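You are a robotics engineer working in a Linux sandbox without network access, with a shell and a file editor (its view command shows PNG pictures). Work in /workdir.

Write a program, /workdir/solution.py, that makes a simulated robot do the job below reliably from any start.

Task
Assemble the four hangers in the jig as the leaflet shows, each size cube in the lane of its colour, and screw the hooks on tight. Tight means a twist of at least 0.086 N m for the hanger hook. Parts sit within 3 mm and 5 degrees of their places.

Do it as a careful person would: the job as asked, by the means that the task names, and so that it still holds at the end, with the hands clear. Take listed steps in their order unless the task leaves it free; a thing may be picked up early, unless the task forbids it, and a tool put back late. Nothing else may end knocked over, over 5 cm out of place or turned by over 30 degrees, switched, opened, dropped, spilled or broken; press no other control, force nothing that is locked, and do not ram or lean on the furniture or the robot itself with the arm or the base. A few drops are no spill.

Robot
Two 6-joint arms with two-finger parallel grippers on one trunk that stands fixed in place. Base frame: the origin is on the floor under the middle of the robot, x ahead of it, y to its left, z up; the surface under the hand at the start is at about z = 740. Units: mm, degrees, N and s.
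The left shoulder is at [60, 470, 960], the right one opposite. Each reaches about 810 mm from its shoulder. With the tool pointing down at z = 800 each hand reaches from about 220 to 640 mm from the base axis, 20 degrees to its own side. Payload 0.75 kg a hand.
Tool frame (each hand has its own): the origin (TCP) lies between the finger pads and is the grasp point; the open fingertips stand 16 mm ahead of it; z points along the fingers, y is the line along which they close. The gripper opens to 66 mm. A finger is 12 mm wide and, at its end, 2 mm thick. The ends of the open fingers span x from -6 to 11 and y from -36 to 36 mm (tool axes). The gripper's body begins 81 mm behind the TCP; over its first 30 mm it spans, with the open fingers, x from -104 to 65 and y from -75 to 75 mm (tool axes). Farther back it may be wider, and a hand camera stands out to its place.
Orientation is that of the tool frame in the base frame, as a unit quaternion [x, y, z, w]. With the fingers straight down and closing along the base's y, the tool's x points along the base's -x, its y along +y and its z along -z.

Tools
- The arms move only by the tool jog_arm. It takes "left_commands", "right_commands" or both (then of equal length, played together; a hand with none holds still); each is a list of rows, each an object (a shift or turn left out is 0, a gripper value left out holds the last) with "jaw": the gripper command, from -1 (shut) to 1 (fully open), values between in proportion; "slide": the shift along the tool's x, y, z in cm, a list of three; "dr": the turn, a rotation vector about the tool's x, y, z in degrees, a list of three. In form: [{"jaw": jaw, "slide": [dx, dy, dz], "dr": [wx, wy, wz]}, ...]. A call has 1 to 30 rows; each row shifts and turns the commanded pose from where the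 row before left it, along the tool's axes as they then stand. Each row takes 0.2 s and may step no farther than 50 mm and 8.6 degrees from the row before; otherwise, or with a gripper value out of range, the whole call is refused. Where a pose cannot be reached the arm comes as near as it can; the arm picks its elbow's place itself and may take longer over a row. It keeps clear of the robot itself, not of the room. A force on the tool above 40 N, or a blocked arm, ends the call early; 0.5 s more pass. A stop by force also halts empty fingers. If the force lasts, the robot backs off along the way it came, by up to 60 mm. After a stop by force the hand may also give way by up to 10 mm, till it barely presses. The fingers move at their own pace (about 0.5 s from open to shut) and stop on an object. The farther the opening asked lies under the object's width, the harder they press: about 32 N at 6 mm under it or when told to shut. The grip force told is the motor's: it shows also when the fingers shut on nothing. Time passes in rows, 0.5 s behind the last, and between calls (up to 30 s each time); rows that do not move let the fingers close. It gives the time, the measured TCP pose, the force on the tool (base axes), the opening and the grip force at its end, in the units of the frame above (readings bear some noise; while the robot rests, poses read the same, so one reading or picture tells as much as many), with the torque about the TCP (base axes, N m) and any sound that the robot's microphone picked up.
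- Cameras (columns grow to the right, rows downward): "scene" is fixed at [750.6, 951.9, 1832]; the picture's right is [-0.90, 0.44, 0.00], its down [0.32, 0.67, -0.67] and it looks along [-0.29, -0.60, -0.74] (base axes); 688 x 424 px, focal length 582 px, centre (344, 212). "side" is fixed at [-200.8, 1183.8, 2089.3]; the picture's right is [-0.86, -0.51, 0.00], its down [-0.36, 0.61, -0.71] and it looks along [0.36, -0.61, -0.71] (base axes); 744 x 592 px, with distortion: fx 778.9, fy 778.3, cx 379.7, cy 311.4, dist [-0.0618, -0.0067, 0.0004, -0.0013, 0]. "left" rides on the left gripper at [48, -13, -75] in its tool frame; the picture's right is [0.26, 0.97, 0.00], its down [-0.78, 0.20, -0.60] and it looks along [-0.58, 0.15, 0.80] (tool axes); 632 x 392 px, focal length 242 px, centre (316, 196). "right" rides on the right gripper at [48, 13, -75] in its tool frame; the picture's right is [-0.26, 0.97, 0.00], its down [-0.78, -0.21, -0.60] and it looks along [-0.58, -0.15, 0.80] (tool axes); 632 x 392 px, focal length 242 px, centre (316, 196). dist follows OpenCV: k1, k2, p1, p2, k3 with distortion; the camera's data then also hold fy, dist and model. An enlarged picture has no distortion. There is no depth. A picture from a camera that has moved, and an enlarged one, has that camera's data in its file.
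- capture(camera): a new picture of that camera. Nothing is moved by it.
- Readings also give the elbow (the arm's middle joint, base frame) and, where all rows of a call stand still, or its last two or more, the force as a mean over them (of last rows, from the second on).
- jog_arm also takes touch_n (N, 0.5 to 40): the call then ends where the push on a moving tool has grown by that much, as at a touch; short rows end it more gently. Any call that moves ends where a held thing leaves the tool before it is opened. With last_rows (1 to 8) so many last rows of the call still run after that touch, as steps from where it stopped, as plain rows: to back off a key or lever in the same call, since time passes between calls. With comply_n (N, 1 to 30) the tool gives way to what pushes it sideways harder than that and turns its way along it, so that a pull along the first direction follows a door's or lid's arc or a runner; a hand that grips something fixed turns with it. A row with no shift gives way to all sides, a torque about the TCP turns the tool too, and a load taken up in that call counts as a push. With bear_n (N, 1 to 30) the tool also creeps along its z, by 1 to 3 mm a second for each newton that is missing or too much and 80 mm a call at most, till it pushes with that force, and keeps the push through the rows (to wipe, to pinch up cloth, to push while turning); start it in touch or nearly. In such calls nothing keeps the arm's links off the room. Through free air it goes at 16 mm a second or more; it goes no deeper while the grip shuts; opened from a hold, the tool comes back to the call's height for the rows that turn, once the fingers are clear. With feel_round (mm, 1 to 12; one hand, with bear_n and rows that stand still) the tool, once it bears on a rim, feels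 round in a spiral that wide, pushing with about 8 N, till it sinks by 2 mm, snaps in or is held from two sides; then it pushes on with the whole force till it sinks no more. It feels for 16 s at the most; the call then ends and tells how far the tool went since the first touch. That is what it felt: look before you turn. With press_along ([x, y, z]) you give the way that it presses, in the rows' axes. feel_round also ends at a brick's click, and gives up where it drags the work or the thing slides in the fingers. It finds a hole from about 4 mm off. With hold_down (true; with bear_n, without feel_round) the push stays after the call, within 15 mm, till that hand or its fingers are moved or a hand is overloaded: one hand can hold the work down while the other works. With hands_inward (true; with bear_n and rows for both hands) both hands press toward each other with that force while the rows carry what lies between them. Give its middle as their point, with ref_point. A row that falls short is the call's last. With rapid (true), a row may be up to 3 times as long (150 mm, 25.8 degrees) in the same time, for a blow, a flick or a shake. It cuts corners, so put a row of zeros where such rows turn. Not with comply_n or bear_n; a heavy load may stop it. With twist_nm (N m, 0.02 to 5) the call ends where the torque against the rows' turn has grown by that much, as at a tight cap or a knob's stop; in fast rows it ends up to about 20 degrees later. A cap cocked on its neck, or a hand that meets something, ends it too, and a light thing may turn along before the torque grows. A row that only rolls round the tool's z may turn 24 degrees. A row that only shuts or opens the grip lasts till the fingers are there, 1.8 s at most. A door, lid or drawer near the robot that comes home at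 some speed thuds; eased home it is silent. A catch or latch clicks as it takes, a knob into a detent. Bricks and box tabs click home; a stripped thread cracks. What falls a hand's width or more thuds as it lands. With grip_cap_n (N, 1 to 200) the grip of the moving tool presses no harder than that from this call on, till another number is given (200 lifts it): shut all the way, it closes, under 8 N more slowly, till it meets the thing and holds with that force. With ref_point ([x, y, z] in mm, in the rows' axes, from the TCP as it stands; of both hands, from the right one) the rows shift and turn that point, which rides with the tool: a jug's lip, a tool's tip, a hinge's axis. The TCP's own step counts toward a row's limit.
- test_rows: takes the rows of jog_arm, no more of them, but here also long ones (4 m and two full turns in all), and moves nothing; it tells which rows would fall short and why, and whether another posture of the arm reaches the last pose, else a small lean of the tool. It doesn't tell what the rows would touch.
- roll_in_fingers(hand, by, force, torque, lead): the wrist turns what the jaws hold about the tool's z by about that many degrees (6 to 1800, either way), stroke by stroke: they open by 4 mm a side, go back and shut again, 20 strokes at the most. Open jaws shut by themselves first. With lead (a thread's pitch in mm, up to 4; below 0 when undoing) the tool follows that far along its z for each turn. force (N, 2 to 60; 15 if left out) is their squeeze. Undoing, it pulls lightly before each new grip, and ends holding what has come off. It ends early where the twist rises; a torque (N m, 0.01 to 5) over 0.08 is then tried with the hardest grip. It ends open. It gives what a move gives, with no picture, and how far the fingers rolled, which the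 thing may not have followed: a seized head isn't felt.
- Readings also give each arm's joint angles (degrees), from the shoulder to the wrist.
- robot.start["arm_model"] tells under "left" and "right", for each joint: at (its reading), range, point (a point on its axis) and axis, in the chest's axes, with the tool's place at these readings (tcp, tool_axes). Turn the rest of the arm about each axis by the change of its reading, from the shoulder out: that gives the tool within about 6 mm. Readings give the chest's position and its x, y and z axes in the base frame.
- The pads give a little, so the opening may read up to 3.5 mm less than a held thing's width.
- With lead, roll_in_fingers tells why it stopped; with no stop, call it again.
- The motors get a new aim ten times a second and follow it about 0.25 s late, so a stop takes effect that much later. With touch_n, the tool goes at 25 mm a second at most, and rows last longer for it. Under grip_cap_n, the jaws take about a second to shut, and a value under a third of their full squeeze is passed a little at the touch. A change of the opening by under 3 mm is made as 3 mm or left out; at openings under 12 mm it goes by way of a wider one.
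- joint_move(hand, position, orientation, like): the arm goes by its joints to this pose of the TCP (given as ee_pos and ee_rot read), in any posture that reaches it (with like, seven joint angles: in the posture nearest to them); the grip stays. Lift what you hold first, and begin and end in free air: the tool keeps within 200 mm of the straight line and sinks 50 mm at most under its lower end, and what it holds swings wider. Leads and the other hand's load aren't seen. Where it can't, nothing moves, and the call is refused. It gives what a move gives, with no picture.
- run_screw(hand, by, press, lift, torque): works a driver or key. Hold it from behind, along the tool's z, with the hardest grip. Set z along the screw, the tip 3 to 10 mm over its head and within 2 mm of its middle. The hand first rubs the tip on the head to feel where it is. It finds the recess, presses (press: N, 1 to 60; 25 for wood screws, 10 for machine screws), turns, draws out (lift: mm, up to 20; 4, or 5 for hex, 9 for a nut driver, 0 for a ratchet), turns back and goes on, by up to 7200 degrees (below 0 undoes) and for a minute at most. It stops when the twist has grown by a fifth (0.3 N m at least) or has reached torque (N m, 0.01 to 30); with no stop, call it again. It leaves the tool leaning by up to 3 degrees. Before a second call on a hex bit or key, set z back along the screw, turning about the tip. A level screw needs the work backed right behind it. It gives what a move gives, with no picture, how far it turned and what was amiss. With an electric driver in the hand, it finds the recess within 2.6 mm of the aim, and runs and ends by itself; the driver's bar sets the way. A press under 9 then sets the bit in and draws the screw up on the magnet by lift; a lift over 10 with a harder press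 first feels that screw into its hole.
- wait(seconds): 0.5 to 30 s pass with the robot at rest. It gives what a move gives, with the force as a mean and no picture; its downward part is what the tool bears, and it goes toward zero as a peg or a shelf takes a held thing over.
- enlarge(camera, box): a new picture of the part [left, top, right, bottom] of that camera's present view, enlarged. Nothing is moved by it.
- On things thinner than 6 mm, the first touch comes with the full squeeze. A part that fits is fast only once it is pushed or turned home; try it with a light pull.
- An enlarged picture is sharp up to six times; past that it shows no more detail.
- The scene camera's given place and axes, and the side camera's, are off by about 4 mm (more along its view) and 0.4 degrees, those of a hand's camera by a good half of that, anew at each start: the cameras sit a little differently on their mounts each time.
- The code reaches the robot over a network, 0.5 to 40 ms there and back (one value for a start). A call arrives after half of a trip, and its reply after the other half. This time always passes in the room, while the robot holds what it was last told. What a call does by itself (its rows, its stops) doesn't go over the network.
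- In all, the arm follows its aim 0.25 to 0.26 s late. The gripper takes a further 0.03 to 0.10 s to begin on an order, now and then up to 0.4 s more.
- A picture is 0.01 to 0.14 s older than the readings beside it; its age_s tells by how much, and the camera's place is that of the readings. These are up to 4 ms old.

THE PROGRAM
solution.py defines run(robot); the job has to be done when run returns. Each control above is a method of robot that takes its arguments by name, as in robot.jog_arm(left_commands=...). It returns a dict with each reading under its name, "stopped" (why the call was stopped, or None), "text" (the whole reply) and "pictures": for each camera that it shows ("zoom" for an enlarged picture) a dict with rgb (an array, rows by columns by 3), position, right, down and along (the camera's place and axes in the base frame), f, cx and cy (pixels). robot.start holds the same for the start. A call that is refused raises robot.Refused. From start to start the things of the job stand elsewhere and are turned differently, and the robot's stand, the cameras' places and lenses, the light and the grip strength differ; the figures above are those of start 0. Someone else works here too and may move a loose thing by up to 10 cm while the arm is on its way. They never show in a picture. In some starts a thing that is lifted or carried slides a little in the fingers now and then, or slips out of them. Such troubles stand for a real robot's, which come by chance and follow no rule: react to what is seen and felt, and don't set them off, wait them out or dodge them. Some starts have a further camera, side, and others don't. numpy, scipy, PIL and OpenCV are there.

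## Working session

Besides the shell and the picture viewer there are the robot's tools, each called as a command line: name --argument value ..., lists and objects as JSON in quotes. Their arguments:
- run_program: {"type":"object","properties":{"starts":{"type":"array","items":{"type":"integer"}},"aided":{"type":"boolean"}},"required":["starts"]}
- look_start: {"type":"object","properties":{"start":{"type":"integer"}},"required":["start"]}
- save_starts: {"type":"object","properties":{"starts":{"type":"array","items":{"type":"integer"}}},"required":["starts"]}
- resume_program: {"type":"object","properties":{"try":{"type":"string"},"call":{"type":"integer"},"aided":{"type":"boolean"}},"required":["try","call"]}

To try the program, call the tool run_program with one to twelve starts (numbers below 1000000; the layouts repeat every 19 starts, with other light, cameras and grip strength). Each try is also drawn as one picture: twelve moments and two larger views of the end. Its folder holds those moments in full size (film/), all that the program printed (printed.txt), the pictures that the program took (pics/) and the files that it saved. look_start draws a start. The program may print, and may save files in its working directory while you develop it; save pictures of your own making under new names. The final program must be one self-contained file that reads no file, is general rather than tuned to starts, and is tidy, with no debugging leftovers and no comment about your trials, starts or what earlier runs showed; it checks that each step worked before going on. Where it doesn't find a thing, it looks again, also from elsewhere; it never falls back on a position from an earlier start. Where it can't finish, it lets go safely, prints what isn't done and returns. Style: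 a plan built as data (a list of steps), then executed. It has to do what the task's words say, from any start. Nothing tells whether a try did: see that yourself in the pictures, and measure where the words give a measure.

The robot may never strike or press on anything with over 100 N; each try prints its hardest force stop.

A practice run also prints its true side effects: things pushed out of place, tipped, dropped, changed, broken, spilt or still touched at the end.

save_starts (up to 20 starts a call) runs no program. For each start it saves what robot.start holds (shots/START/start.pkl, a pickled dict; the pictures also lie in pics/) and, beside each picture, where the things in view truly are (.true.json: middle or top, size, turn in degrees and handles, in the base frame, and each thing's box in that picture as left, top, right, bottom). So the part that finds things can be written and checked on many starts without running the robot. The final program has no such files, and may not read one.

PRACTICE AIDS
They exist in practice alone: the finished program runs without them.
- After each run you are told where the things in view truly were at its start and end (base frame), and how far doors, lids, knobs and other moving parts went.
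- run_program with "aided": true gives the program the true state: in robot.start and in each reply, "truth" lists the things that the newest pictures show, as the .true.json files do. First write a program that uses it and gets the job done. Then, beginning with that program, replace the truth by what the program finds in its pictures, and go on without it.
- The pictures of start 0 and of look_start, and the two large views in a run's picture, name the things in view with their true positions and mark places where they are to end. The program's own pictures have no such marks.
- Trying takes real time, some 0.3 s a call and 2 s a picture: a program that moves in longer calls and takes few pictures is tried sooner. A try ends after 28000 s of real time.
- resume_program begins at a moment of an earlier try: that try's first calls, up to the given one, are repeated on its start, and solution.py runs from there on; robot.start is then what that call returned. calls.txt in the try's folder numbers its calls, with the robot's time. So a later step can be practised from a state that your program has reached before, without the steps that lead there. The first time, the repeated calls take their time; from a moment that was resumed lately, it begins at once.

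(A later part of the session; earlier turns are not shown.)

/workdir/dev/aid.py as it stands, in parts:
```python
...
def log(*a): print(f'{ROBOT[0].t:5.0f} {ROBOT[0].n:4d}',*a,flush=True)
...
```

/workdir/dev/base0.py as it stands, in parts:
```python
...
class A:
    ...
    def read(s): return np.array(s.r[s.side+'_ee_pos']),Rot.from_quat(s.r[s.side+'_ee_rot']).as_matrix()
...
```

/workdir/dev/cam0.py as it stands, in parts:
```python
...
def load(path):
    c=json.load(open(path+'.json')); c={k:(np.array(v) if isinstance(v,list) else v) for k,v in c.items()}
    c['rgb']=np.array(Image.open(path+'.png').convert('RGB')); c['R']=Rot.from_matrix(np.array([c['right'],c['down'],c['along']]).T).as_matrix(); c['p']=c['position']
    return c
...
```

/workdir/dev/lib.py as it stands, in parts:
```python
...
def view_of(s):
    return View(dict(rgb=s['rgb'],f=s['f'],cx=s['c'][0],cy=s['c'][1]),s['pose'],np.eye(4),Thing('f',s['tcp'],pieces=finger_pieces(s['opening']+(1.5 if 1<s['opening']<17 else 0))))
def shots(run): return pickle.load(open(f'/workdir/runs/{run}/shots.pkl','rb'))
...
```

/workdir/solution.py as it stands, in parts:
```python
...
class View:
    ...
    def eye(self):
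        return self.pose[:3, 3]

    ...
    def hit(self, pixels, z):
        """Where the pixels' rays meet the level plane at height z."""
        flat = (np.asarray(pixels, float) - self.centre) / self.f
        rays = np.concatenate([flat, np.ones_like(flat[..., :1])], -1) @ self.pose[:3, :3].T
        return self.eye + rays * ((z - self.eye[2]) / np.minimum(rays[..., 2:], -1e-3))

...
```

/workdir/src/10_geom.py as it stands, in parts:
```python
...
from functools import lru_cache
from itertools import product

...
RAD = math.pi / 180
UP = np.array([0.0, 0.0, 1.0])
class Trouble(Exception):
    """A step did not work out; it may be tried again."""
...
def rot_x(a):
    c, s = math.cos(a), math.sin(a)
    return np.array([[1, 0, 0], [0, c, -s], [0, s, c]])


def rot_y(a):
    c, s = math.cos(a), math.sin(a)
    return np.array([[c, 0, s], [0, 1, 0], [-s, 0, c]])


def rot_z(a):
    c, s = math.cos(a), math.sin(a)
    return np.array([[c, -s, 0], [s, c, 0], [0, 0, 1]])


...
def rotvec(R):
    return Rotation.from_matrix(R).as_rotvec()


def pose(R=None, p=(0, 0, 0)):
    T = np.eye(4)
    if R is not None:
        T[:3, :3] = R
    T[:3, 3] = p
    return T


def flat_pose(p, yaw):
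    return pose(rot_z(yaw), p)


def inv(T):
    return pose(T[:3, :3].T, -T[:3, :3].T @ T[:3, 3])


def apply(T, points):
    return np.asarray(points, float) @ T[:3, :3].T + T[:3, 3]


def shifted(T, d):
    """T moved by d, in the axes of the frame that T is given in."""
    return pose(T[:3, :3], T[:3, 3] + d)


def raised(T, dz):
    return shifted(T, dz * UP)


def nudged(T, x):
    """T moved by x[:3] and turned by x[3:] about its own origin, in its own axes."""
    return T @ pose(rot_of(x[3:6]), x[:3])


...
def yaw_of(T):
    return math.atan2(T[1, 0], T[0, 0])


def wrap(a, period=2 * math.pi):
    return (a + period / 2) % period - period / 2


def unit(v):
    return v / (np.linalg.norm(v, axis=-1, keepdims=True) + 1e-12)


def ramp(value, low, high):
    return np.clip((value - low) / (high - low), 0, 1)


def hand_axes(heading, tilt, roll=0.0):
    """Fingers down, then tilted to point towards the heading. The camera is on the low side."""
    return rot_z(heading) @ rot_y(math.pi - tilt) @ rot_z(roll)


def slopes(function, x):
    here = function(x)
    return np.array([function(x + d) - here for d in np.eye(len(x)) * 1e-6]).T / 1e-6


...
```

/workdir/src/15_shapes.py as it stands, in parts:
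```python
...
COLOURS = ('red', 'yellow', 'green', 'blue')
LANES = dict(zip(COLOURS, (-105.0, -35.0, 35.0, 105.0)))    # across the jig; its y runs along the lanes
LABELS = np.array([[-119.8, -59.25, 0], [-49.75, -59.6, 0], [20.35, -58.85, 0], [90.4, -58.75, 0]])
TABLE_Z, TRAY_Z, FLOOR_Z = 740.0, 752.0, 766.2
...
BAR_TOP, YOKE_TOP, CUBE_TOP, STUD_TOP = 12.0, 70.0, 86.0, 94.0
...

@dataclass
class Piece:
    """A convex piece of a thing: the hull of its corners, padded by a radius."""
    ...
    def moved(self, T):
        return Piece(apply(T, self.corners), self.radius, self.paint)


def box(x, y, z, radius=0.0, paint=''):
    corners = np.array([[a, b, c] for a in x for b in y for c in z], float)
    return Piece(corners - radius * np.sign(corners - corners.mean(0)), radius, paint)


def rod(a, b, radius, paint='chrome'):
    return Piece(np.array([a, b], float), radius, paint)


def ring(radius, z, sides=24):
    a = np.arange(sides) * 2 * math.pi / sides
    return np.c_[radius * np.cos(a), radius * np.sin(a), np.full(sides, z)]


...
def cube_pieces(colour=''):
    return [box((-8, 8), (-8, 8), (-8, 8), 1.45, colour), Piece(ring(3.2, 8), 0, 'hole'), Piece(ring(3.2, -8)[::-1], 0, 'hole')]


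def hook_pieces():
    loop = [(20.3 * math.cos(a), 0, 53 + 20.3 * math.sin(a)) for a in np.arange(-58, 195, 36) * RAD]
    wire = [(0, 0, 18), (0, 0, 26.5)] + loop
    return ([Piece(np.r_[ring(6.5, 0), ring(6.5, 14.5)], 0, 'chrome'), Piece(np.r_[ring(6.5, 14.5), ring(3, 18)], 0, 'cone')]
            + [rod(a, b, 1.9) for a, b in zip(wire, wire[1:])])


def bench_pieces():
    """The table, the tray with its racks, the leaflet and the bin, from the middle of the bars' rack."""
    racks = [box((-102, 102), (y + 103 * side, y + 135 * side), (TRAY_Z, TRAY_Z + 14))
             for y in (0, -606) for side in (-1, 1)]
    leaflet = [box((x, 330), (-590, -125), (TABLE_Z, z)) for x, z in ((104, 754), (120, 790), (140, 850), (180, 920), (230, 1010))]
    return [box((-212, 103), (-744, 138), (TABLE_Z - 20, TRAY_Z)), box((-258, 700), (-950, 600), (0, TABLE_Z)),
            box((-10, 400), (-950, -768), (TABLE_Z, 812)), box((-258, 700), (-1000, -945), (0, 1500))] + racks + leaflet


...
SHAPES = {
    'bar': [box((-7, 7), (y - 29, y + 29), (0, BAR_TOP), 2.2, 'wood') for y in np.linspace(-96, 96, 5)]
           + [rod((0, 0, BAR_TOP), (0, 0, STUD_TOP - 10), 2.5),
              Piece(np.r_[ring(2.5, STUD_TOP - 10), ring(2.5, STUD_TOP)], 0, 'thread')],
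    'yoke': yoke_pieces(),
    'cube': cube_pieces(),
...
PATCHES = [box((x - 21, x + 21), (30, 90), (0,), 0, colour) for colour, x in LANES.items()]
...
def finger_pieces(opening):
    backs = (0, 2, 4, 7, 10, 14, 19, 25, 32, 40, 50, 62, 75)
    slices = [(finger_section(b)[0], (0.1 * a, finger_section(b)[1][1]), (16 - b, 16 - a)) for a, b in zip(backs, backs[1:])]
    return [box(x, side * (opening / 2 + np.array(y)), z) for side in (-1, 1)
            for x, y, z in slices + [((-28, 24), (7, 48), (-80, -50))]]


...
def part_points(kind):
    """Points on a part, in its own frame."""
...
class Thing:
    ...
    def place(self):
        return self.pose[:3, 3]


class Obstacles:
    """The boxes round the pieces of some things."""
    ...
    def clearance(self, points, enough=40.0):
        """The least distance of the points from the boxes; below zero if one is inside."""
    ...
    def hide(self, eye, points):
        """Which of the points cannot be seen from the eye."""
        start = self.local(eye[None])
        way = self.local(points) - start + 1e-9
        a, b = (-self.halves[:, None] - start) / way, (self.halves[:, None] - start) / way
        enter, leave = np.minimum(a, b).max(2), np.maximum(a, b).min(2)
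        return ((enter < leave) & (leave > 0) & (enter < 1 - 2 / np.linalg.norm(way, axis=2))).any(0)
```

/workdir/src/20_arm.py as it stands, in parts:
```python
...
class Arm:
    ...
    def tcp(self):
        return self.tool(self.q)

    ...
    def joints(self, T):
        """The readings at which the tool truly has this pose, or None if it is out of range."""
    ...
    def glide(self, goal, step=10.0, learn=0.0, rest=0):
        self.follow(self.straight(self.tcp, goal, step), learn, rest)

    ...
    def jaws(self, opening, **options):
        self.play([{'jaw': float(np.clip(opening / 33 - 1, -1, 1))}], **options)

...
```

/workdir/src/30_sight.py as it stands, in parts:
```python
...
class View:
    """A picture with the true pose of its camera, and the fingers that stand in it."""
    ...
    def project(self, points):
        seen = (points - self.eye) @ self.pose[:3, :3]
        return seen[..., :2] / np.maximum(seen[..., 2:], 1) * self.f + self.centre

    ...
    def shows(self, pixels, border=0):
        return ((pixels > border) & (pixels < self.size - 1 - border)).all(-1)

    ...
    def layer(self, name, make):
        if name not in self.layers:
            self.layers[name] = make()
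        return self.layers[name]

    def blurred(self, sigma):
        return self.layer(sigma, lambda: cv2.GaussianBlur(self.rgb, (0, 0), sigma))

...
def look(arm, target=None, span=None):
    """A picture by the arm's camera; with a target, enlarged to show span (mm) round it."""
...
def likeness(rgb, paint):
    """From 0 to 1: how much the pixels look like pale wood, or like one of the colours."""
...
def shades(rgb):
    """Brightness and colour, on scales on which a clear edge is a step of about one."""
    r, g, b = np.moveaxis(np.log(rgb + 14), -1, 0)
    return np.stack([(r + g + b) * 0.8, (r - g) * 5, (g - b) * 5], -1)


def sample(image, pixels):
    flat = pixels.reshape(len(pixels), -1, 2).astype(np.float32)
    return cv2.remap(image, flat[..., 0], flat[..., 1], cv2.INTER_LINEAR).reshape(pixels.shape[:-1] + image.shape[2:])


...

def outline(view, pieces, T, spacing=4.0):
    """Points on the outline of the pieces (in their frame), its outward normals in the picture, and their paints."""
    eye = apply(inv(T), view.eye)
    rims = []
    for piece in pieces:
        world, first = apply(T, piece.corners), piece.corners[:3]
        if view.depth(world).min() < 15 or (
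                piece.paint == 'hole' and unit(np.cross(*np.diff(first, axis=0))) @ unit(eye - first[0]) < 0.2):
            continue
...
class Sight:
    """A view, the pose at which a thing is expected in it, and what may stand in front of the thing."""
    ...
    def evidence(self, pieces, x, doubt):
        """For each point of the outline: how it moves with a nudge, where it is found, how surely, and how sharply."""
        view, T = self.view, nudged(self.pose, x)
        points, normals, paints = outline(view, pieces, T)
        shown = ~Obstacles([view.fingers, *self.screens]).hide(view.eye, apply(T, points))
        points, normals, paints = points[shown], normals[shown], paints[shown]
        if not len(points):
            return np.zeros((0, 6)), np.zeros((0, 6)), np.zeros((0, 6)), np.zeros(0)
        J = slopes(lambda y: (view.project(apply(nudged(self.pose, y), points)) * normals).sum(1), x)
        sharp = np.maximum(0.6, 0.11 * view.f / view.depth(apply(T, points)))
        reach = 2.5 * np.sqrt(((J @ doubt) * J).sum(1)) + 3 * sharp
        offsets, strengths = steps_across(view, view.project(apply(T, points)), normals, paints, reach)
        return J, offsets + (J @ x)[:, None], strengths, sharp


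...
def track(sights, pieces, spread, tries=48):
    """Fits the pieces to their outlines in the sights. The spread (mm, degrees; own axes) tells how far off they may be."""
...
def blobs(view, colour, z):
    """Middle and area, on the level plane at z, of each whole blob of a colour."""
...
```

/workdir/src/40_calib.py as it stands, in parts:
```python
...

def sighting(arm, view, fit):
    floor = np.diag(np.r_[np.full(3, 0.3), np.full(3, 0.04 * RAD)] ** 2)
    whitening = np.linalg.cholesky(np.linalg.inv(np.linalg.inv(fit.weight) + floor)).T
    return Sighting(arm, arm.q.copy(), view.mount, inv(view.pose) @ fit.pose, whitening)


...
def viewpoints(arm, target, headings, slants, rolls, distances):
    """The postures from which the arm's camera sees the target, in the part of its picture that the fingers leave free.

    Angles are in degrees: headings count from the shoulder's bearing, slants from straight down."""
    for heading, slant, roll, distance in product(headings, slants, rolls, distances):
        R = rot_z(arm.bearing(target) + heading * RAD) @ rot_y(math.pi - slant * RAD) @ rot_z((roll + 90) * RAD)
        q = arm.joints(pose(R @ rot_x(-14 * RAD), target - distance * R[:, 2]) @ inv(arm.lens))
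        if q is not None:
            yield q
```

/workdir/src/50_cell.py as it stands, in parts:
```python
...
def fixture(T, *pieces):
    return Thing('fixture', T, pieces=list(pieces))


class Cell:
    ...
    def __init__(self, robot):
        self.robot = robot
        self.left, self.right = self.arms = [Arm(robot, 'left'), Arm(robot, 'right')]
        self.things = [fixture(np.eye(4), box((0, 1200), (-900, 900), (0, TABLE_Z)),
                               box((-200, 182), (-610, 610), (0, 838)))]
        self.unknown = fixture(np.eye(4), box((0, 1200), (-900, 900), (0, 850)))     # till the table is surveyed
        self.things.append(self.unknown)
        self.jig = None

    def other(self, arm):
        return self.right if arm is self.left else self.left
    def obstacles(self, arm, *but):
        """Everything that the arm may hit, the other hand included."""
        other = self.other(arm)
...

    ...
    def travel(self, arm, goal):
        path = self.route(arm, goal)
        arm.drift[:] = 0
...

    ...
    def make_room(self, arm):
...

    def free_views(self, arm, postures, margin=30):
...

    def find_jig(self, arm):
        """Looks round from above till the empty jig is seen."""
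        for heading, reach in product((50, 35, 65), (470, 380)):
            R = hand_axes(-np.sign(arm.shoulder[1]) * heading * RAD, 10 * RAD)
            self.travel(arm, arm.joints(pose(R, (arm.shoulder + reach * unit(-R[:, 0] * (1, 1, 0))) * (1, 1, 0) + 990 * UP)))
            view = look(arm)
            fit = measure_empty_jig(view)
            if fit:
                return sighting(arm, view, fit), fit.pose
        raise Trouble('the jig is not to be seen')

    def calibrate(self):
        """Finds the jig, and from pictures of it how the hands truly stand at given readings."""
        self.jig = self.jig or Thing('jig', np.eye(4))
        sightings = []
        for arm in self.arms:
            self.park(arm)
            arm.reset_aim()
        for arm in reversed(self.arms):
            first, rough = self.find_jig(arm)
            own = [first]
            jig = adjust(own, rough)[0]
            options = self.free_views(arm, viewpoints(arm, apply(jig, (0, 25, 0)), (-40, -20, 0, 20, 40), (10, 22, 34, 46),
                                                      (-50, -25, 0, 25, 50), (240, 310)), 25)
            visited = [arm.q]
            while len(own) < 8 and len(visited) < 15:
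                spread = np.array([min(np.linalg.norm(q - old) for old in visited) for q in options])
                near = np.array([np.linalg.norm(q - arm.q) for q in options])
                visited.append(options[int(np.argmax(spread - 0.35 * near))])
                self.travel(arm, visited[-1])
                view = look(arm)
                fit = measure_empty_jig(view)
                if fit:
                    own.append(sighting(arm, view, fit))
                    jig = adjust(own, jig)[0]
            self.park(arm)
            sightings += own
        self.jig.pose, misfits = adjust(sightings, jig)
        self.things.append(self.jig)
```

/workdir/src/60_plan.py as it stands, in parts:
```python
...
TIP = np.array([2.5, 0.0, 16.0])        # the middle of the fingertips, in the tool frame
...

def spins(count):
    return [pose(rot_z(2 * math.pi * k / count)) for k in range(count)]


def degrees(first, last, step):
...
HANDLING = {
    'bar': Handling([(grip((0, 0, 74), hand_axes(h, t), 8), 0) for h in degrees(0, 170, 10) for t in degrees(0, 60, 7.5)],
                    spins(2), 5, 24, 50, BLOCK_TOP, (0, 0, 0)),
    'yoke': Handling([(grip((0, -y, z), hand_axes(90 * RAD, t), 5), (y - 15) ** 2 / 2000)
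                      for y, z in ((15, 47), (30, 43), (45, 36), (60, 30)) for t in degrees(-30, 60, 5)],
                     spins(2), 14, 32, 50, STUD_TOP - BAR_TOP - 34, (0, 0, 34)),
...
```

```bash
cd /workdir; python3 - <<'E'
p='/workdir/src/15_shapes.py';s=open(p).read()
a=s.index('def hook_pieces');b=s.index('def bench_pieces')
s=s[:a]+'''def hook_pieces():
    loop = [(20.4 * math.cos(a), 0, 52.3 + 20.4 * math.sin(a)) for a in (35.3 * np.arange(8) - 56) * RAD]
    wire = [(0, 0, 18), (0, 0, 27.4)] + loop
    return ([Piece(np.r_[ring(6.5, 0), ring(6.5, 14.8)], 0, 'chrome'), Piece(np.r_[ring(6.5, 14.8), ring(3, 18)], 0, 'cone')]
            + [rod(a, b, 1.83) for a, b in zip(wire, wire[1:])])


'''+s[b:]
open(p,'w').write(s)
E
cat > src/35_find.py <<'E'


# ---------------------------------------------------------------- finding things in pictures

def spot_jig(view):
    """The jig's rough pose, from its row of colour patches; None if fewer than three show."""
    spots = [(LANES[colour], middle) for colour in COLOURS for middle, area in blobs(view, colour, FLOOR_Z)
             if 1200 < area < 4500]
    best = []
    for (lane_a, a), (lane_b, b) in product(spots, spots):
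        if lane_b > lane_a and 0.8 < np.linalg.norm(b - a) / (lane_b - lane_a) < 1.25:
            row = sorted({lane: p for lane, p in spots
                          if np.linalg.norm(a + (b - a) * (lane - lane_a) / (lane_b - lane_a) - p) < 15}.items())
            best = max(best, row, key=len)
    if len(best) < 3:
        return None
    across = best[-1][1] - best[0][1]
    R = rot_z(math.atan2(across[1], across[0]))
    return pose(R, np.mean([p - R @ (lane, 60, 0) for lane, p in best], axis=0))


class LabelSight(Sight):
    """A sight of the jig in which the middles of its white labels count."""

    def middle(self, T, label):
        for half in ((12, 16), (8.5, 13), (8.5, 13)):
            spots = label + np.stack(np.meshgrid(*[np.arange(-h, h + 0.1, 0.4) for h in half], [0]), -1)[:, :, 0]
            pixels = self.view.project(apply(T, spots))
            rgb = sample(self.view.rgb, pixels)
            white = np.maximum(rgb[..., 2] - 1.15 * np.percentile(rgb[..., 2], 45) - 3, 0) * (spots[..., 0] > -127.5)
            label = (spots * white[..., None]).sum((0, 1)) / white.sum() if white.sum() > 1 else label
        extent = np.sqrt(((spots - label) ** 2 * white[..., None]).sum((0, 1)) / max(white.sum(), 1))
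        whole = (self.view.shows(pixels, 1).all() and 2.8 < extent[0] < 4.3 and 4.6 < extent[1] < 6.2
                 and (rgb[..., 0] < 0.55 * np.median(rgb[..., 0])).mean() < 0.003)
        return label if whole else None

    def evidence(self, pieces, x, doubt):
        T = nudged(self.pose, x)
        pairs = [(label, seen) for label in LABELS if (seen := self.middle(T, label)) is not None] * 8
        labels, seen = np.reshape(pairs, (-1, 2, 3)).transpose(1, 0, 2)
        J = slopes(lambda y: self.view.project(apply(nudged(self.pose, y), labels)).ravel(), x)
        found = (self.view.project(apply(T, seen)) - self.view.project(apply(T, labels))).ravel() + J @ x
        return J, np.outer(found, np.ones(STEPS)), np.full((len(J), STEPS), 1 / STEPS), np.full(len(J), 0.6)


def measure_empty_jig(view):
    """The pose of the empty jig and the fit that gave it, in a view whose own pose may be some degrees off."""
    T = spot_jig(view)
    if T is None:
        return None
    for kinds, spread in (((Sight,), (6, 6, 12, 4, 4, 3)), ((Sight, LabelSight), (3, 3, 4, 2, 2, 1))):
        blocks = [Thing('jig', T, pieces=SHAPES['jig'][1:])]
        fit = track([kind(view, T, blocks) for kind in kinds], PATCHES, spread)
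        T = nudged(T, fit.nudge)
    return (T, fit) if fit.agreeing > 50 and fit.share > 0.5 else None


def skeleton(corners, spacing):
    """Points along a line through the corners, and its direction at each."""
    corners = np.array(corners, float)
    found = [(a + share * (b - a), unit(b - a)) for a, b in zip(corners, corners[1:])
             for count in [max(1, round(np.linalg.norm(b - a) / spacing))] for share in (np.arange(count) + 0.5) / count]
    return np.array(found).transpose(1, 0, 2)


# The middle line of a part, how far beside it the ground shows, and points past its ends.
SKELETONS = {
    'bar': (skeleton([(0, -130, 6), (0, 130, 6)], 20), 15, [(0, y, 6) for y in (-140, -133, 133, 140)]),
    'yoke': (skeleton([(0, -128, 5), (0, -30, 43), (0, 30, 43), (0, 128, 5)], 20), 19, [(0, y, 4) for y in (-140, -133, 133, 140)]),
    'hook': (skeleton([piece.corners[0] for piece in SHAPES['hook'][2:]] + [SHAPES['hook'][-1].corners[1]], 10), 7, []),
}


def presence(view, kind):
    """A map of how much each pixel looks like that kind of part; below zero where the fingers are."""
    def make():
        if kind == 'hook':
            grey = shades(view.blurred(0.6))[..., 0]
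            found = ramp(cv2.morphologyEx(grey, cv2.MORPH_GRADIENT, np.ones((3, 3))), 0.1, 0.45)
        else:
            found = likeness(view.blurred(0.8), 'wood')
        found = np.ascontiguousarray(cv2.GaussianBlur(found, (0, 0), 0.8))
        for piece in view.fingers.pieces:
            cv2.fillConvexPoly(found, cv2.convexHull(view.project(apply(view.fingers.pose, piece.corners)).astype(np.int32)), -1)
        found[[0, -1]] = found[:, [0, -1]] = -1
        return found
    return view.layer((kind == 'hook', 'presence'), make)


def scan(views, kind, R, places):
    """For each place: how well the pictures show a part there, with these axes, that stands out from the ground."""
    (line, directions), beside, past = SKELETONS[kind]
    points = (places[:, None] + np.r_[line, np.reshape(past, (-1, 3))] @ R.T).astype(np.float32)
    total, count = np.full(points.shape[:2], 0.06), np.full(points.shape[:2], 0.2)
    for view in views:
        def at(where):
            pixels = np.clip(view.project(where) + 0.5, 0, view.size - 1).astype(int)
            return presence(view, kind)[pixels[..., 1], pixels[..., 0]]

        middles, value = points[:, :len(line)], at(points)
        aside = beside * unit(np.cross(directions @ R.T, middles - view.eye))
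        left, right = at(middles + aside), at(middles - aside)
        seen = value >= 0
        seen[:, :len(line)] &= np.minimum(left, right) >= 0
        total += seen * np.c_[value[:, :len(line)] * (1 - np.maximum(left, right)), 1 - value[:, len(line):]]
        count += seen
    return (total / count).mean(1)


def label_score(view, T):
    """How clearly a cube at this pose shows the Y of its labels, upright."""
    strokes = np.array([(3.2, -2.8), (3.2, -1.2), (2.3, 1.3), (4.1, 1.3), (1.3, 2.9), (5.1, 2.9)])
    gaps = np.array([(1.2, -2.8), (5.2, -2.8), (1.2, -1.2), (5.2, -1.2), (3.2, 3.0), (3.2, 3.6)])
    score = 0.0
    for face in (T @ A for A in spins(4)):
        points = apply(face, np.insert(np.r_[strokes, gaps], 0, 8, axis=1))
        facing, pixels = unit(view.eye - points[0]) @ face[:3, 0], view.project(points)
        if facing > 0.25 and view.shows(pixels, 1).all() and not Obstacles([view.fingers]).hide(view.eye, points).any():
            white = np.log(sample(view.rgb, pixels).min(-1) + 30)
            score += facing * (white[:len(strokes)].mean() - white[len(strokes):].mean())
    return score
E
python3 - <<'E'
p='/workdir/src/30_sight.py';s=open(p).read()
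s=s.replace('''def outline(view''','''STEPS = 6       # kept as candidates for each point of an outline


def outline(view''').replace("[:, :6]\n","[:, :STEPS]\n").replace("return np.zeros((0, 6)), np.zeros((0, 6)), np.zeros((0, 6)), np.zeros(0)","return np.zeros((0, 6)), np.zeros((0, STEPS)), np.zeros((0, STEPS)), np.zeros(0)")
open(p,'w').write(s)
p='/workdir/src/60_plan.py';s=open(p).read()
a=s.index('def spins');b=s.index('@dataclass\nclass Handling')
blk=s[a:b];s=s[:a]+s[b:];open(p,'w').write(s)
p='/workdir/src/10_geom.py';s=open(p).read()
s=s.replace('def hand_axes(',blk+'def hand_axes(');open(p,'w').write(s)
E
cat > /tmp/a.py <<'E'
exec(open('/workdir/dev/lib.py').read())
for run in ('019_start13','019_start10'):
    S=shots(run);Wd=pickle.load(open(f'/workdir/runs/{run}/world.pkl','rb'));W=Wd['W']
    print(run,'bench',Wd['bench'][:3,3])
    for kind,ss,ys,step,yaws in(('bar',S[4:8],(100,450),4,(0,)),('yoke',S[:4],(-520,-200),4,(0,)),('hook',S[:4],(-650,-150),2.5,(0,math.pi))):
        V=[view_of(s) for s in ss];t=time.time()
        P=np.stack(np.meshgrid(np.arange(240,720,step),np.arange(*ys,step),[752]),-1).reshape(-1,3)
        sc=np.array([scan(V,kind,rot_z(y),P) for y in yaws]);k=sc.argmax(0);sc=sc.max(0);out=[]
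        for _ in range(6):
            i=sc.argmax();T=flat_pose(P[i],yaws[k[i]]);f=track([Sight(v,T) for v in V],SHAPES[kind],(3,4,1,.3,.3,2))
            print('  ',kind,P[i],k[i],sc[i].round(2),apply(inv(Wd['bench']),nudged(T,f.nudge)[:3,3]),round(f.share,2),f.sought)
            d=abs(P-P[i]);sc[(d[:,0]<30)&(d[:,1]<(30 if kind=='hook' else 250))]=-1
        print(time.time()-t)
    for s in S:
        r=measure_empty_jig(view_of(s))
        if r: print('jig',r[0][:3,3],rotvec(r[0][:3,:3])/RAD,r[1].share,r[1].sought,Wd['jig'][:3,3])
E
python3 /tmp/a.py
```

```text
019_start13 bench [568.95 235.4    0.  ]
   bar [648 232 752] 0 0.82 [ 82.14   1.52 751.39] 0.79 162
   bar [540 236 752] 0 0.8 [-28.34   1.2  751.91] 0.84 147
   bar [492 232 752] 0 0.73 [-83.31   1.24 751.2 ] 0.84 202
   bar [592 232 752] 0 0.66 [ 26.66   1.71 752.1 ] 0.82 225
   bar [372 164 752] 0 0.45 [-195.22  -70.42  752.  ] 0.08 210
   bar [240 100 752] 0 0.44 [-328.79 -138.26  752.11] 0.11 72
0.751772403717041
   yoke [ 536 -368  752] 0 0.91 [ -29.02 -606.21  753.93] 0.75 261
   yoke [ 592 -368  752] 0 0.88 [  26.33 -606.18  753.24] 0.79 174
   yoke [ 480 -368  752] 0 0.86 [ -83.61 -606.01  753.29] 0.79 201
   yoke [ 648 -364  752] 0 0.58 [  82.78 -606.36  752.  ] 0.69 98
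   yoke [ 268 -204  752] 0 0.43 [-299.72 -438.72  751.93] 0.07 94
   yoke [ 700 -420  752] 0 0.41 [ 130.94 -653.86  752.02] 0.27 42
0.9101314544677734
   hook [ 707.5 -240.   752. ] 1 0.76 [ 135.51 -474.86  751.53] 0.57 50
   hook [ 677.5 -240.   752. ] 0 0.59 [ 107.06 -476.24  751.8 ] 0.5 61
   hook [ 310. -220.  752.] 0 0.5 [-258.81 -453.84  752.09] 0.39 65
   hook [ 405.  -272.5  752. ] 0 0.49 [-163.85 -508.06  752.34] 0.7 160
   hook [ 615.  -372.5  752. ] 1 0.49 [  47.16 -610.99  752.09] 0.4 27
   hook [ 407.5 -477.5  752. ] 0 0.46 [-164.62 -712.75  752.05] 0.71 106
1.4671921730041504
jig [515.7  -67.04 764.53] [-0.21  1.01  0.43] 0.8024311499563309 89 [516.68 -67.64 766.2 ]
jig [514.37 -61.48 771.21] [ 1.48  0.64 -0.92] 0.8003471465560706 126 [516.68 -67.64 766.2 ]
jig [504.51 -71.27 766.51] [ 0.93  0.43 -4.34] 0.8038901862556213 198 [516.68 -67.64 766.2 ]
019_start10 bench [510.46 283.24   0.  ]
   bar [432 276 752] 0 0.9 [-79.03  -0.45 754.48] 0.85 276
   bar [600 276 752] 0 0.85 [ 86.22  -2.32 752.07] 0.84 159
   bar [540 276 752] 0 0.85 [ 30.46  -1.31 754.92] 0.84 292
   bar [488 280 752] 0 0.85 [-24.26  -1.24 752.64] 0.84 145
   bar [700 164 752] 0 0.38 [ 187.57 -123.52  752.06] 0.29 70
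   bar [384 136 752] 0 0.37 [-127.97 -143.81  752.14] 0.12 231
0.7832925319671631
   yoke [ 484 -320  752] 0 0.88 [ -29.74 -608.02  752.35] 0.76 227
   yoke [ 540 -320  752] 0 0.87 [  25.66 -607.6   751.62] 0.7 165
   yoke [ 432 -320  752] 0 0.87 [ -84.46 -606.88  752.01] 0.81 202
   yoke [ 592 -316  752] 0 0.55 [  79.83 -608.04  752.13] 0.7 63
   yoke [ 652 -388  752] 0 0.44 [ 137.08 -668.43  752.1 ] 0.25 17
   yoke [ 684 -372  752] 0 0.39 [ 167.86 -661.89  752.03] 0.47 12
0.9163830280303955
   hook [ 640.  -217.5  752. ] 0 0.57 [ 123.67 -499.42  751.74] 0.71 56
   hook [ 670.  -217.5  752. ] 0 0.49 [ 155.33 -501.24  752.01] 0.65 51
   hook [ 350. -225.  752.] 0 0.49 [-164.87 -507.99  750.05] 0.74 149
   hook [ 712.5 -220.   752. ] 1 0.48 [ 200.   -503.38  752.35] 0.53 28
   hook [ 352.5 -295.   752. ] 0 0.47 [-164.9 -576.2  750. ] 0.65 130
   hook [ 355.  -432.5  752. ] 0 0.46 [-164.99 -712.51  751.82] 0.73 107
1.575659990310669
jig [457.09 -20.88 764.93] [0.22 1.41 0.81] 0.8174523600960301 72 [460.48 -20.19 766.2 ]
jig [462.47 -13.15 771.56] [1.28 0.31 0.06] 0.8694102523567993 82 [460.48 -20.19 766.2 ]
jig [463.96 -17.42 769.11] [ 0.14  0.75 -0.1 ] 0.7997965674854666 141 [460.48 -20.19 766.2 ]
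jig [461.75 -33.05 765.01] [ 0.01  0.2  -0.59] 0.8152240497841745 80 [460.48 -20.19 766.2 ]
```

```bash
cd /workdir; df -h /workdir | tail -1; du -sh runs; python3 - <<'E'
p='/workdir/src/35_find.py';s=open(p).read()
a=s.index('# The middle line of a part')
s=s[:a]+'''# The middle line of a part, how far beside it the ground shows, points past its ends, and a point on its axis.
SKELETONS = {
    'bar': (skeleton([(0, -130, 6), (0, 130, 6)], 20), 15, [(0, y, 6) for y in (-140, -133, 133, 140)], 6),
    'yoke': (skeleton([(0, -128, 5), (0, -30, 43), (0, 30, 43), (0, 128, 5)], 20), 19, [(0, y, 4) for y in (-140, -133, 133, 140)], 43),
    'hook': (skeleton([piece.corners[0] for piece in SHAPES['hook'][2:]] + [SHAPES['hook'][-1].corners[1]], 10), 7, [], 17),
}


def presence(view, kind, points):
    """How much the picture looks like that kind of part at the points; below zero where they are not in sight."""
    def make():
        if kind == 'hook':
            grey = shades(view.blurred(0.6))[..., 0]
            found = ramp(cv2.morphologyEx(grey, cv2.MORPH_GRADIENT, np.ones((3, 3))), 0.1, 0.45)
        else:
            found = likeness(view.blurred(0.8), 'wood')
        found = cv2.GaussianBlur(found, (0, 0), 0.8)
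        for piece in view.fingers.pieces:
            cv2.fillConvexPoly(found, cv2.convexHull(view.project(apply(view.fingers.pose, piece.corners)).astype(np.int32)), -1)
        found[[0, -1]] = found[:, [0, -1]] = -1
        return found

    pixels = np.clip(view.project(points) + 0.5, 0, view.size - 1).astype(int)
    return view.layer((kind == 'hook', 'presence'), make)[pixels[..., 1], pixels[..., 0]]


def scan(views, kind, places):
    """Poses at which the pictures may show a part of that kind standing on one of the places, the likeliest first."""
    (line, directions), beside, past, height = SKELETONS[kind]
    spots = places[:, None] + np.r_[[height * UP], ring(1.6 * beside, height, 8)]
    places = places[np.any([(found[:, 0] > 0.3) & (found[:, 1:].mean(1) < 0.7)
                            for found in (presence(view, kind, spots) for view in views)], axis=0)]
    yaws, scores = degrees(0, 345, 15) if kind == 'hook' else degrees(-90, 85, 5), []
    for R in map(rot_z, yaws):
        points = places[:, None] + np.r_[line, np.reshape(past, (-1, 3))] @ R.T
        middles = points[:, :len(line)]
        total, count = np.full(points.shape[:2], 0.06), np.full(points.shape[:2], 0.2)
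        for view in views:
            aside = beside * unit(np.cross(directions @ R.T, middles - view.eye))
            value, left, right = (presence(view, kind, where) for where in (points, middles + aside, middles - aside))
            seen = value >= 0
            seen[:, :len(line)] &= np.minimum(left, right) >= 0
            total += seen * np.c_[value[:, :len(line)] * (1 - np.maximum(left, right)), 1 - value[:, len(line):]]
            count += seen
        scores.append((total / count).mean(1))
    best, turn = np.max(scores, axis=0), np.argmax(scores, axis=0)
    while best.max(initial=0) > (0.36 if kind == 'hook' else 0.6):
        index = best.argmax()
        yield flat_pose(places[index], yaws[turn[index]])
        best[np.linalg.norm(places - places[index], axis=1) < 12] = 0


def face_score(view, T):
    """How well the picture shows the holes of a cube at this pose, and the Y of its labels upright."""
    strokes = [(3.2, -2.8), (3.2, -1.2), (2.3, 1.3), (4.1, 1.3), (1.3, 2.9), (5.1, 2.9)]
    gaps = [(1.2, -2.8), (5.2, -2.8), (1.2, -1.2), (5.2, -1.2), (3.2, 3.0), (3.2, 3.6)]
    faces = ([(A, strokes + gaps, np.min) for A in spins(4)]
             + [(pose(rot_y(side * 90 * RAD)), np.r_[ring(5, 0, 6), ring(1.7, 0, 6)][:, :2], np.max) for side in (-1, 1)])
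    score = 0.0
    for A, marks, channel in faces:
        points = apply(T @ A, np.insert(marks, 0, 8, axis=1))
        facing, pixels = unit(view.eye - points[0]) @ (T @ A)[:3, 0], view.project(points)
        if facing > 0.25 and view.shows(pixels, 1).all() and not Obstacles([view.fingers]).hide(view.eye, points).any():
            light, dark = np.log(channel(sample(view.rgb, pixels), axis=1) + 30).reshape(2, -1)
            score += facing * (light.mean() - dark.mean())
    return score


def measure_cube(view, colour, place, screens):
    """The pose of the cube that stands near the place, with its hole and its labels the way they are; or None."""
    starts = [flat_pose(place, yaw) for yaw in degrees(0, 60, 30)]
    fits = [(T, track([Sight(view, T, screens)], cube_pieces(colour)[:1], (4, 4, 1.5, 0.3, 0.3, 12), 24)) for T in starts]
    T, fit = max(fits, key=lambda pair: pair[1].agreeing)
    if fit.agreeing < 12 or fit.share < 0.55:
        return None
    ways = [np.eye(4), pose(rot_x(math.pi))] + [A @ pose(rot_x(90 * RAD)) for A in spins(4)]
    return max((nudged(T, fit.nudge) @ A for A in ways), key=lambda P: face_score(view, P) + 0.05 * P[2, 2])
'''
open(p,'w').write(s)

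p='/workdir/src/40_calib.py';s=open(p).read()
s=s.replace('def sighting(arm, view, fit):','def sighting(arm, view, jig, fit):').replace('inv(view.pose) @ fit.pose','inv(view.pose) @ jig')
s=s.replace('R @ rot_x(-14 * RAD)','R @ rot_x(-14 * RAD)')
open(p,'w').write(s)

p='/workdir/src/50_cell.py';s=open(p).read()
s=s.replace('''            fit = measure_empty_jig(view)
            if fit:
                return sighting(arm, view, fit), fit.pose''','''            found = measure_empty_jig(view)
            if found:
                return sighting(arm, view, *found), found[0]''')
s=s.replace('''                fit = measure_empty_jig(view)
                if fit:
                    own.append(sighting(arm, view, fit))''','''                found = measure_empty_jig(view)
                if found:
                    own.append(sighting(arm, view, *found))''')
s=s.replace('''        self.jig = None

''','''        self.jig = self.bench = None

    def ground(self, places):
        """The places, set down on the table, the tray or the jig's floor."""
        heights = np.full(len(places), TABLE_Z if self.bench else TRAY_Z)
        for thing, top in ((self.bench, TRAY_Z), (self.jig, FLOOR_Z)):
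            if thing:
                corners, local = thing.pieces[0].corners, apply(inv(thing.pose), places)
                heights[((local > corners.min(0)) & (local < corners.max(0)))[:, :2].all(1)] = top
        return np.c_[places[:, :2], heights]

''')
s=s.replace("fixture(np.eye(4), box((0, 1200), (-900, 900), (0, 850)))     # till the table is surveyed","fixture(np.eye(4), box((0, 1200), (-900, 900), (0, 850)), box((660, 1200), (-420, 220), (0, 1000)))")
s=s.replace('''        self.things.append(self.jig)''','''        log('misfits', misfits.round(1))
        self.things.append(self.jig)''')
open(p,'w').write(s)
E
cat > src/65_eyes.py <<'E'


# ---------------------------------------------------------------- looking

PADS = pose(p=TIP - 5 * UP)         # where a part lies between the fingers, in the tool frame
CLOSE_UPS = {'bar': ((0, 0, 70), 70), 'yoke': ((0, 0, 52), 55), 'cube': ((0, 0, 0), 40), 'hook': ((0, 0, 14), 48)}


def area(low, high, spacing):
    return np.stack(np.meshgrid(*[np.arange(a, b, spacing) for a, b in zip(low, high)], [0]), -1).reshape(-1, 3)


class Eyes:
    """Finds and measures things with the cameras on the hands."""

    def __init__(self, cell):
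        self.cell = cell

    def screens(self, arm, *but):
        """What may hide a thing from the arm's camera."""
        held = [Thing(arm.load.kind, arm.tcp @ arm.hold)] if arm.load and arm.load not in but else []
        return held + [thing for thing in self.cell.things if thing not in (arm.load, self.cell.unknown, *but)]

    def pictures(self, arm, kind, T):
        point, span = CLOSE_UPS[kind]
        return [look(arm, apply(T, point), span)] + ([] if kind == 'cube' else [look(arm)])

    def scout(self, arm, low, high, count):
        """Pictures of a patch of the table, each from the spot that shows the most of what has been seen the least."""
        cell = self.cell
        cell.make_room(arm)
        arm.jaws(66)
        places = cell.ground(area(low, high, 30)) + 12 * UP
        targets = cell.ground(area(low + 40, high, 90))
        options = cell.free_views(arm, [q for target in targets for q in viewpoints(
            arm, target, (0,), (0, 18, 36), (-40, 0, 40), (290,))])
        if not options:
            return
        fingers, room = Obstacles([fixture(np.eye(4), *finger_pieces(66))]), Obstacles(self.screens(arm))
        frame = View(arm.whole_view, arm.lens, arm.mount, None)
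        shown = []
        for T in map(arm.tool, options):
            local = apply(inv(T), places)
            shown.append((frame.shows(frame.project(local), 15) & ~fingers.hide(frame.eye, local)
                          & ~room.hide(apply(T, frame.eye), places)) * ramp(np.linalg.norm(local - frame.eye, axis=1), 520, 330))
        shown, need = np.array(shown), np.ones(len(places))
        for _ in range(count):
            ways = np.array([np.linalg.norm(q - arm.q) for q in options])
            best = int(np.argmax(shown @ need / (4 + ways)))
            need *= 1 - 0.85 * shown[best]
            shown[best] = 0
            cell.travel(arm, options[best])
            yield look(arm)

    def vacant(self, part):
        """Tells whether the part, where it seems to be, is clear of all that is known."""
        points = part_points(part.kind)
        others = [thing for thing in self.cell.things if thing is not self.cell.unknown]
        return Obstacles(others).clearance(apply(part.pose, points[abs(points[:, 1]) < 90]) + 3 * UP) > -2.5

    def spot(self, arm, views, kind, colour, places):
        """The parts of that kind that the views show and that are not known yet."""
        if kind == 'cube':
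            yield from self.spot_cubes(arm, views[-1], colour)
            return
        for T in islice(scan(views, kind, places), 60):
            part = Thing(kind, T)
            if self.vacant(part):
                fit = track([Sight(view, T, self.screens(arm)) for view in views], part.pieces, (3, 4, 1, 0.3, 0.3, 8 if kind == 'hook' else 2.5))
                log('   spot', kind, T[:3, 3], round(fit.share, 2), fit.sought)
                if fit.share > 0.55 and fit.agreeing > 30:
                    part.pose = nudged(T, fit.nudge)
                    yield part

    def spot_cubes(self, arm, view, colour):
        tried = []
        for middle, size in blobs(view, colour, TRAY_Z + 8):
            for _ in range(2):
                middle = view.hit(view.project(middle), self.cell.ground(middle[None])[0, 2] + 8)
            if (150 < size < 900 and all(np.linalg.norm(middle - other) > 10 for other in tried) and len(tried) < 4
                    and self.vacant(Thing('cube', pose(p=middle + 4 * UP)))):
                tried.append(middle)
                T = measure_cube(look(arm, middle, 45), colour, middle, self.screens(arm))
                log('   spot cube', colour, middle, size, T is not None and T[:3, 2])
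                if T is not None:
                    yield Thing('cube', T, colour)

    def search(self, arm, wanted, low, high, count):
        """Looks over a patch of the table for parts, given by kind and colour. Those found leave the list and are given."""
        low, high = np.array(low, float), np.array(high, float)
        places, views, found = self.cell.ground(area(low, high, 3)), [], []
        for view in self.scout(arm, low, high, count) if wanted else ():
            views.append(view)
            for kind, colour in dict.fromkeys(wanted):
                for part in islice(self.spot(arm, views[-4:], kind, colour, places), wanted.count((kind, colour))):
                    wanted.remove((kind, colour))
                    found.append(part)
                    self.cell.things.append(part)
            if not wanted:
                break
        return found

    def survey(self):
        """Finds the parts: the bars and cubes with the left arm, the yokes and hooks with the right one."""
        cell, side = self.cell, self.cell.jig.place[1]
        cell.things = [thing for thing in cell.things if thing.kind in ('fixture', 'jig')]
        bars = self.search(cell.left, [('bar', '')] * 4, (300, side + 130), (690, side + 470), 6)
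        if len(bars) < 4:
            raise Trouble('not all bars are to be seen')
        middle = np.mean([bar.place for bar in bars], axis=0) * (1, 1, 0)
        cell.bench = Thing('bench', flat_pose(middle, np.median([wrap(yaw_of(bar.pose), math.pi) for bar in bars])))
        cell.things.append(cell.bench)
        wanted = [('cube', colour) for colour in COLOURS]
        self.search(cell.left, wanted, (210, side + 130), (740, 560), 8)
        others = [('yoke', '')] * 4 + [('hook', '')] * 4
        corners = apply(cell.bench.pose, [(-210, -745, 0), (110, -470, 0)])[:, :2]
        yokes = [part for part in self.search(cell.right, others, *corners, 8) if part.kind == 'yoke']
        if len(yokes) == 4:
            way = middle - np.mean([yoke.place for yoke in yokes], axis=0)
            cell.bench.pose = flat_pose(middle, math.atan2(-way[0], way[1]))
        if cell.unknown in cell.things:
            cell.things.remove(cell.unknown)
        log('bench', middle, yaw_of(cell.bench.pose) / RAD, 'missing', wanted + others)

    def lose(self, arm, part):
        """Forgets a part that is not where it was, and looks for it round there."""
        self.cell.things.remove(part)
        if not self.search(arm, [(part.kind, part.colour)], part.place[:2] - 130, part.place[:2] + 130, 4):
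            log('   NOT FOUND', part.kind)

    def measure(self, arm, part, spread):
        """Corrects the pose of a standing part. Tells whether it is there."""
        sights = [Sight(view, part.pose, self.screens(arm, part)) for view in self.pictures(arm, part.kind, part.pose)]
        level = flat_pose(part.place, 0)
        fit = track([Sight(sight.view, level, sight.screens) for sight in sights],
                    [piece.moved(inv(level) @ part.pose) for piece in part.pieces], spread)
        log('   measure', part.kind, fit.nudge[:3], fit.nudge[3:] / RAD, round(fit.share, 2), fit.sought)
        there = fit.share > 0.42 and fit.agreeing > 15
        if there:
            part.pose = nudged(level, fit.nudge) @ inv(level) @ part.pose
        return there

    def check_hold(self, arm):
        """Measures how the part lies in the fingers. Tells whether it is still there."""
        part, frame = arm.load, arm.tcp @ PADS
        if arm.opening < HANDLING[part.kind].width - 3.5:
            return False
        sights = [Sight(view, frame, self.screens(arm, part)) for view in self.pictures(arm, part.kind, arm.tcp @ arm.hold)]
        twist = 4 if part.kind in ('bar', 'hook') else 1.5
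        fit = track(sights, [piece.moved(inv(PADS) @ arm.hold) for piece in part.pieces], (2.5, 0.7, 2.5, twist, 5, twist))
        log('   hold', part.kind, fit.nudge[:3], fit.nudge[3:] / RAD, round(fit.share, 2), fit.sought, arm.opening)
        if fit.share > 0.42:
            arm.hold = nudged(PADS, fit.nudge) @ inv(PADS) @ arm.hold
        return True

    def measure_lane(self, arm):
        """How the jig is displaced from where it is thought to be, as the arm sees it from here."""
        jig = self.cell.jig
        screens = self.screens(arm, jig) + [Thing('jig', jig.pose, pieces=jig.pieces[1:])]
        view = look(arm)
        fit = track([kind(view, jig.pose, screens) for kind in (Sight, LabelSight)], PATCHES, (1.5, 1.5, 0.7, 0.2, 0.2, 0.4))
        log('   lane', fit.nudge[:3], fit.nudge[3:] / RAD, round(fit.share, 2), fit.sought)
        return apply(nudged(jig.pose, fit.nudge) @ inv(jig.pose), arm.tcp[:3, 3] * (1, 1, 0) + FLOOR_Z * UP) - arm.tcp[:3, 3] * (1, 1, 0) - FLOOR_Z * UP

    def measure_stud(self, arm, bar):
        """How the stud's tip is displaced from where it is thought to be, seen past the held part from both sides."""
        tip, above = raised(bar.pose, STUD_TOP), arm.tcp
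        ahead = unit((tip[:3, 3] - (above @ arm.lens)[:3, 3]) * (1, 1, 0))
        room, sights = self.cell.obstacles(arm), []
        for side in (-1, 1):
            for aside, rise in ((26, 2), (20, 2), (26, 18), (20, 18), (26, 36), (14, 10)):
                T = shifted(above, side * aside * np.cross(UP, ahead) + 6 * ahead + rise * UP)
                if arm.joints(T) is not None and room.clearance(arm.points(T)) > 6:
                    arm.glide(T, rest=2)
                    sights.append(Sight(look(arm, tip[:3, 3] - 6 * UP, 30), tip, self.screens(arm, bar)))
                    break
        stud = [rod((0, 0, -24), (0, 0, -10), 2.5), bar.pieces[-1].moved(pose(p=-STUD_TOP * UP))]
        fit = track(sights, stud, (2, 2, 0.8, 1, 1, 0.01)) if sights else None
        log('   stud', fit.nudge[:3], fit.nudge[3:] / RAD, round(fit.share, 2), fit.sought, len(sights))
        if not fit or fit.share < 0.35:
            raise Trouble('the stud is not to be seen')
        return tip[:3, :3] @ fit.nudge[:3]

    def measure_jig(self, arm):
        """Finds the jig anew, after it has moved."""
        cell, jig = self.cell, self.cell.jig
        sights = []
        for view in self.scout(arm, jig.place[:2] - 130, jig.place[:2] + 130, 4):
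            found = measure_empty_jig(view)
            if found:
                T = flat_pose((*found[0][:2, 3], FLOOR_Z), yaw_of(found[0]))
                sights += [kind(view, T, [Thing('jig', T, pieces=jig.pieces[1:])]) for kind in (Sight, LabelSight)]
                fit = track(sights, PATCHES, (4, 4, 0.1, 0.01, 0.01, 1.5))
                jig.pose = nudged(T, fit.nudge)
                log('   jig', jig.place, yaw_of(jig.pose) / RAD, round(fit.share, 2))
                return
        raise Trouble('the jig is not to be seen')
E
sed -i 's/from itertools import product/from itertools import islice, product/' src/10_geom.py
```

```text
/dev/vda        252G  2.1G   80G   3% /
445M	runs
```

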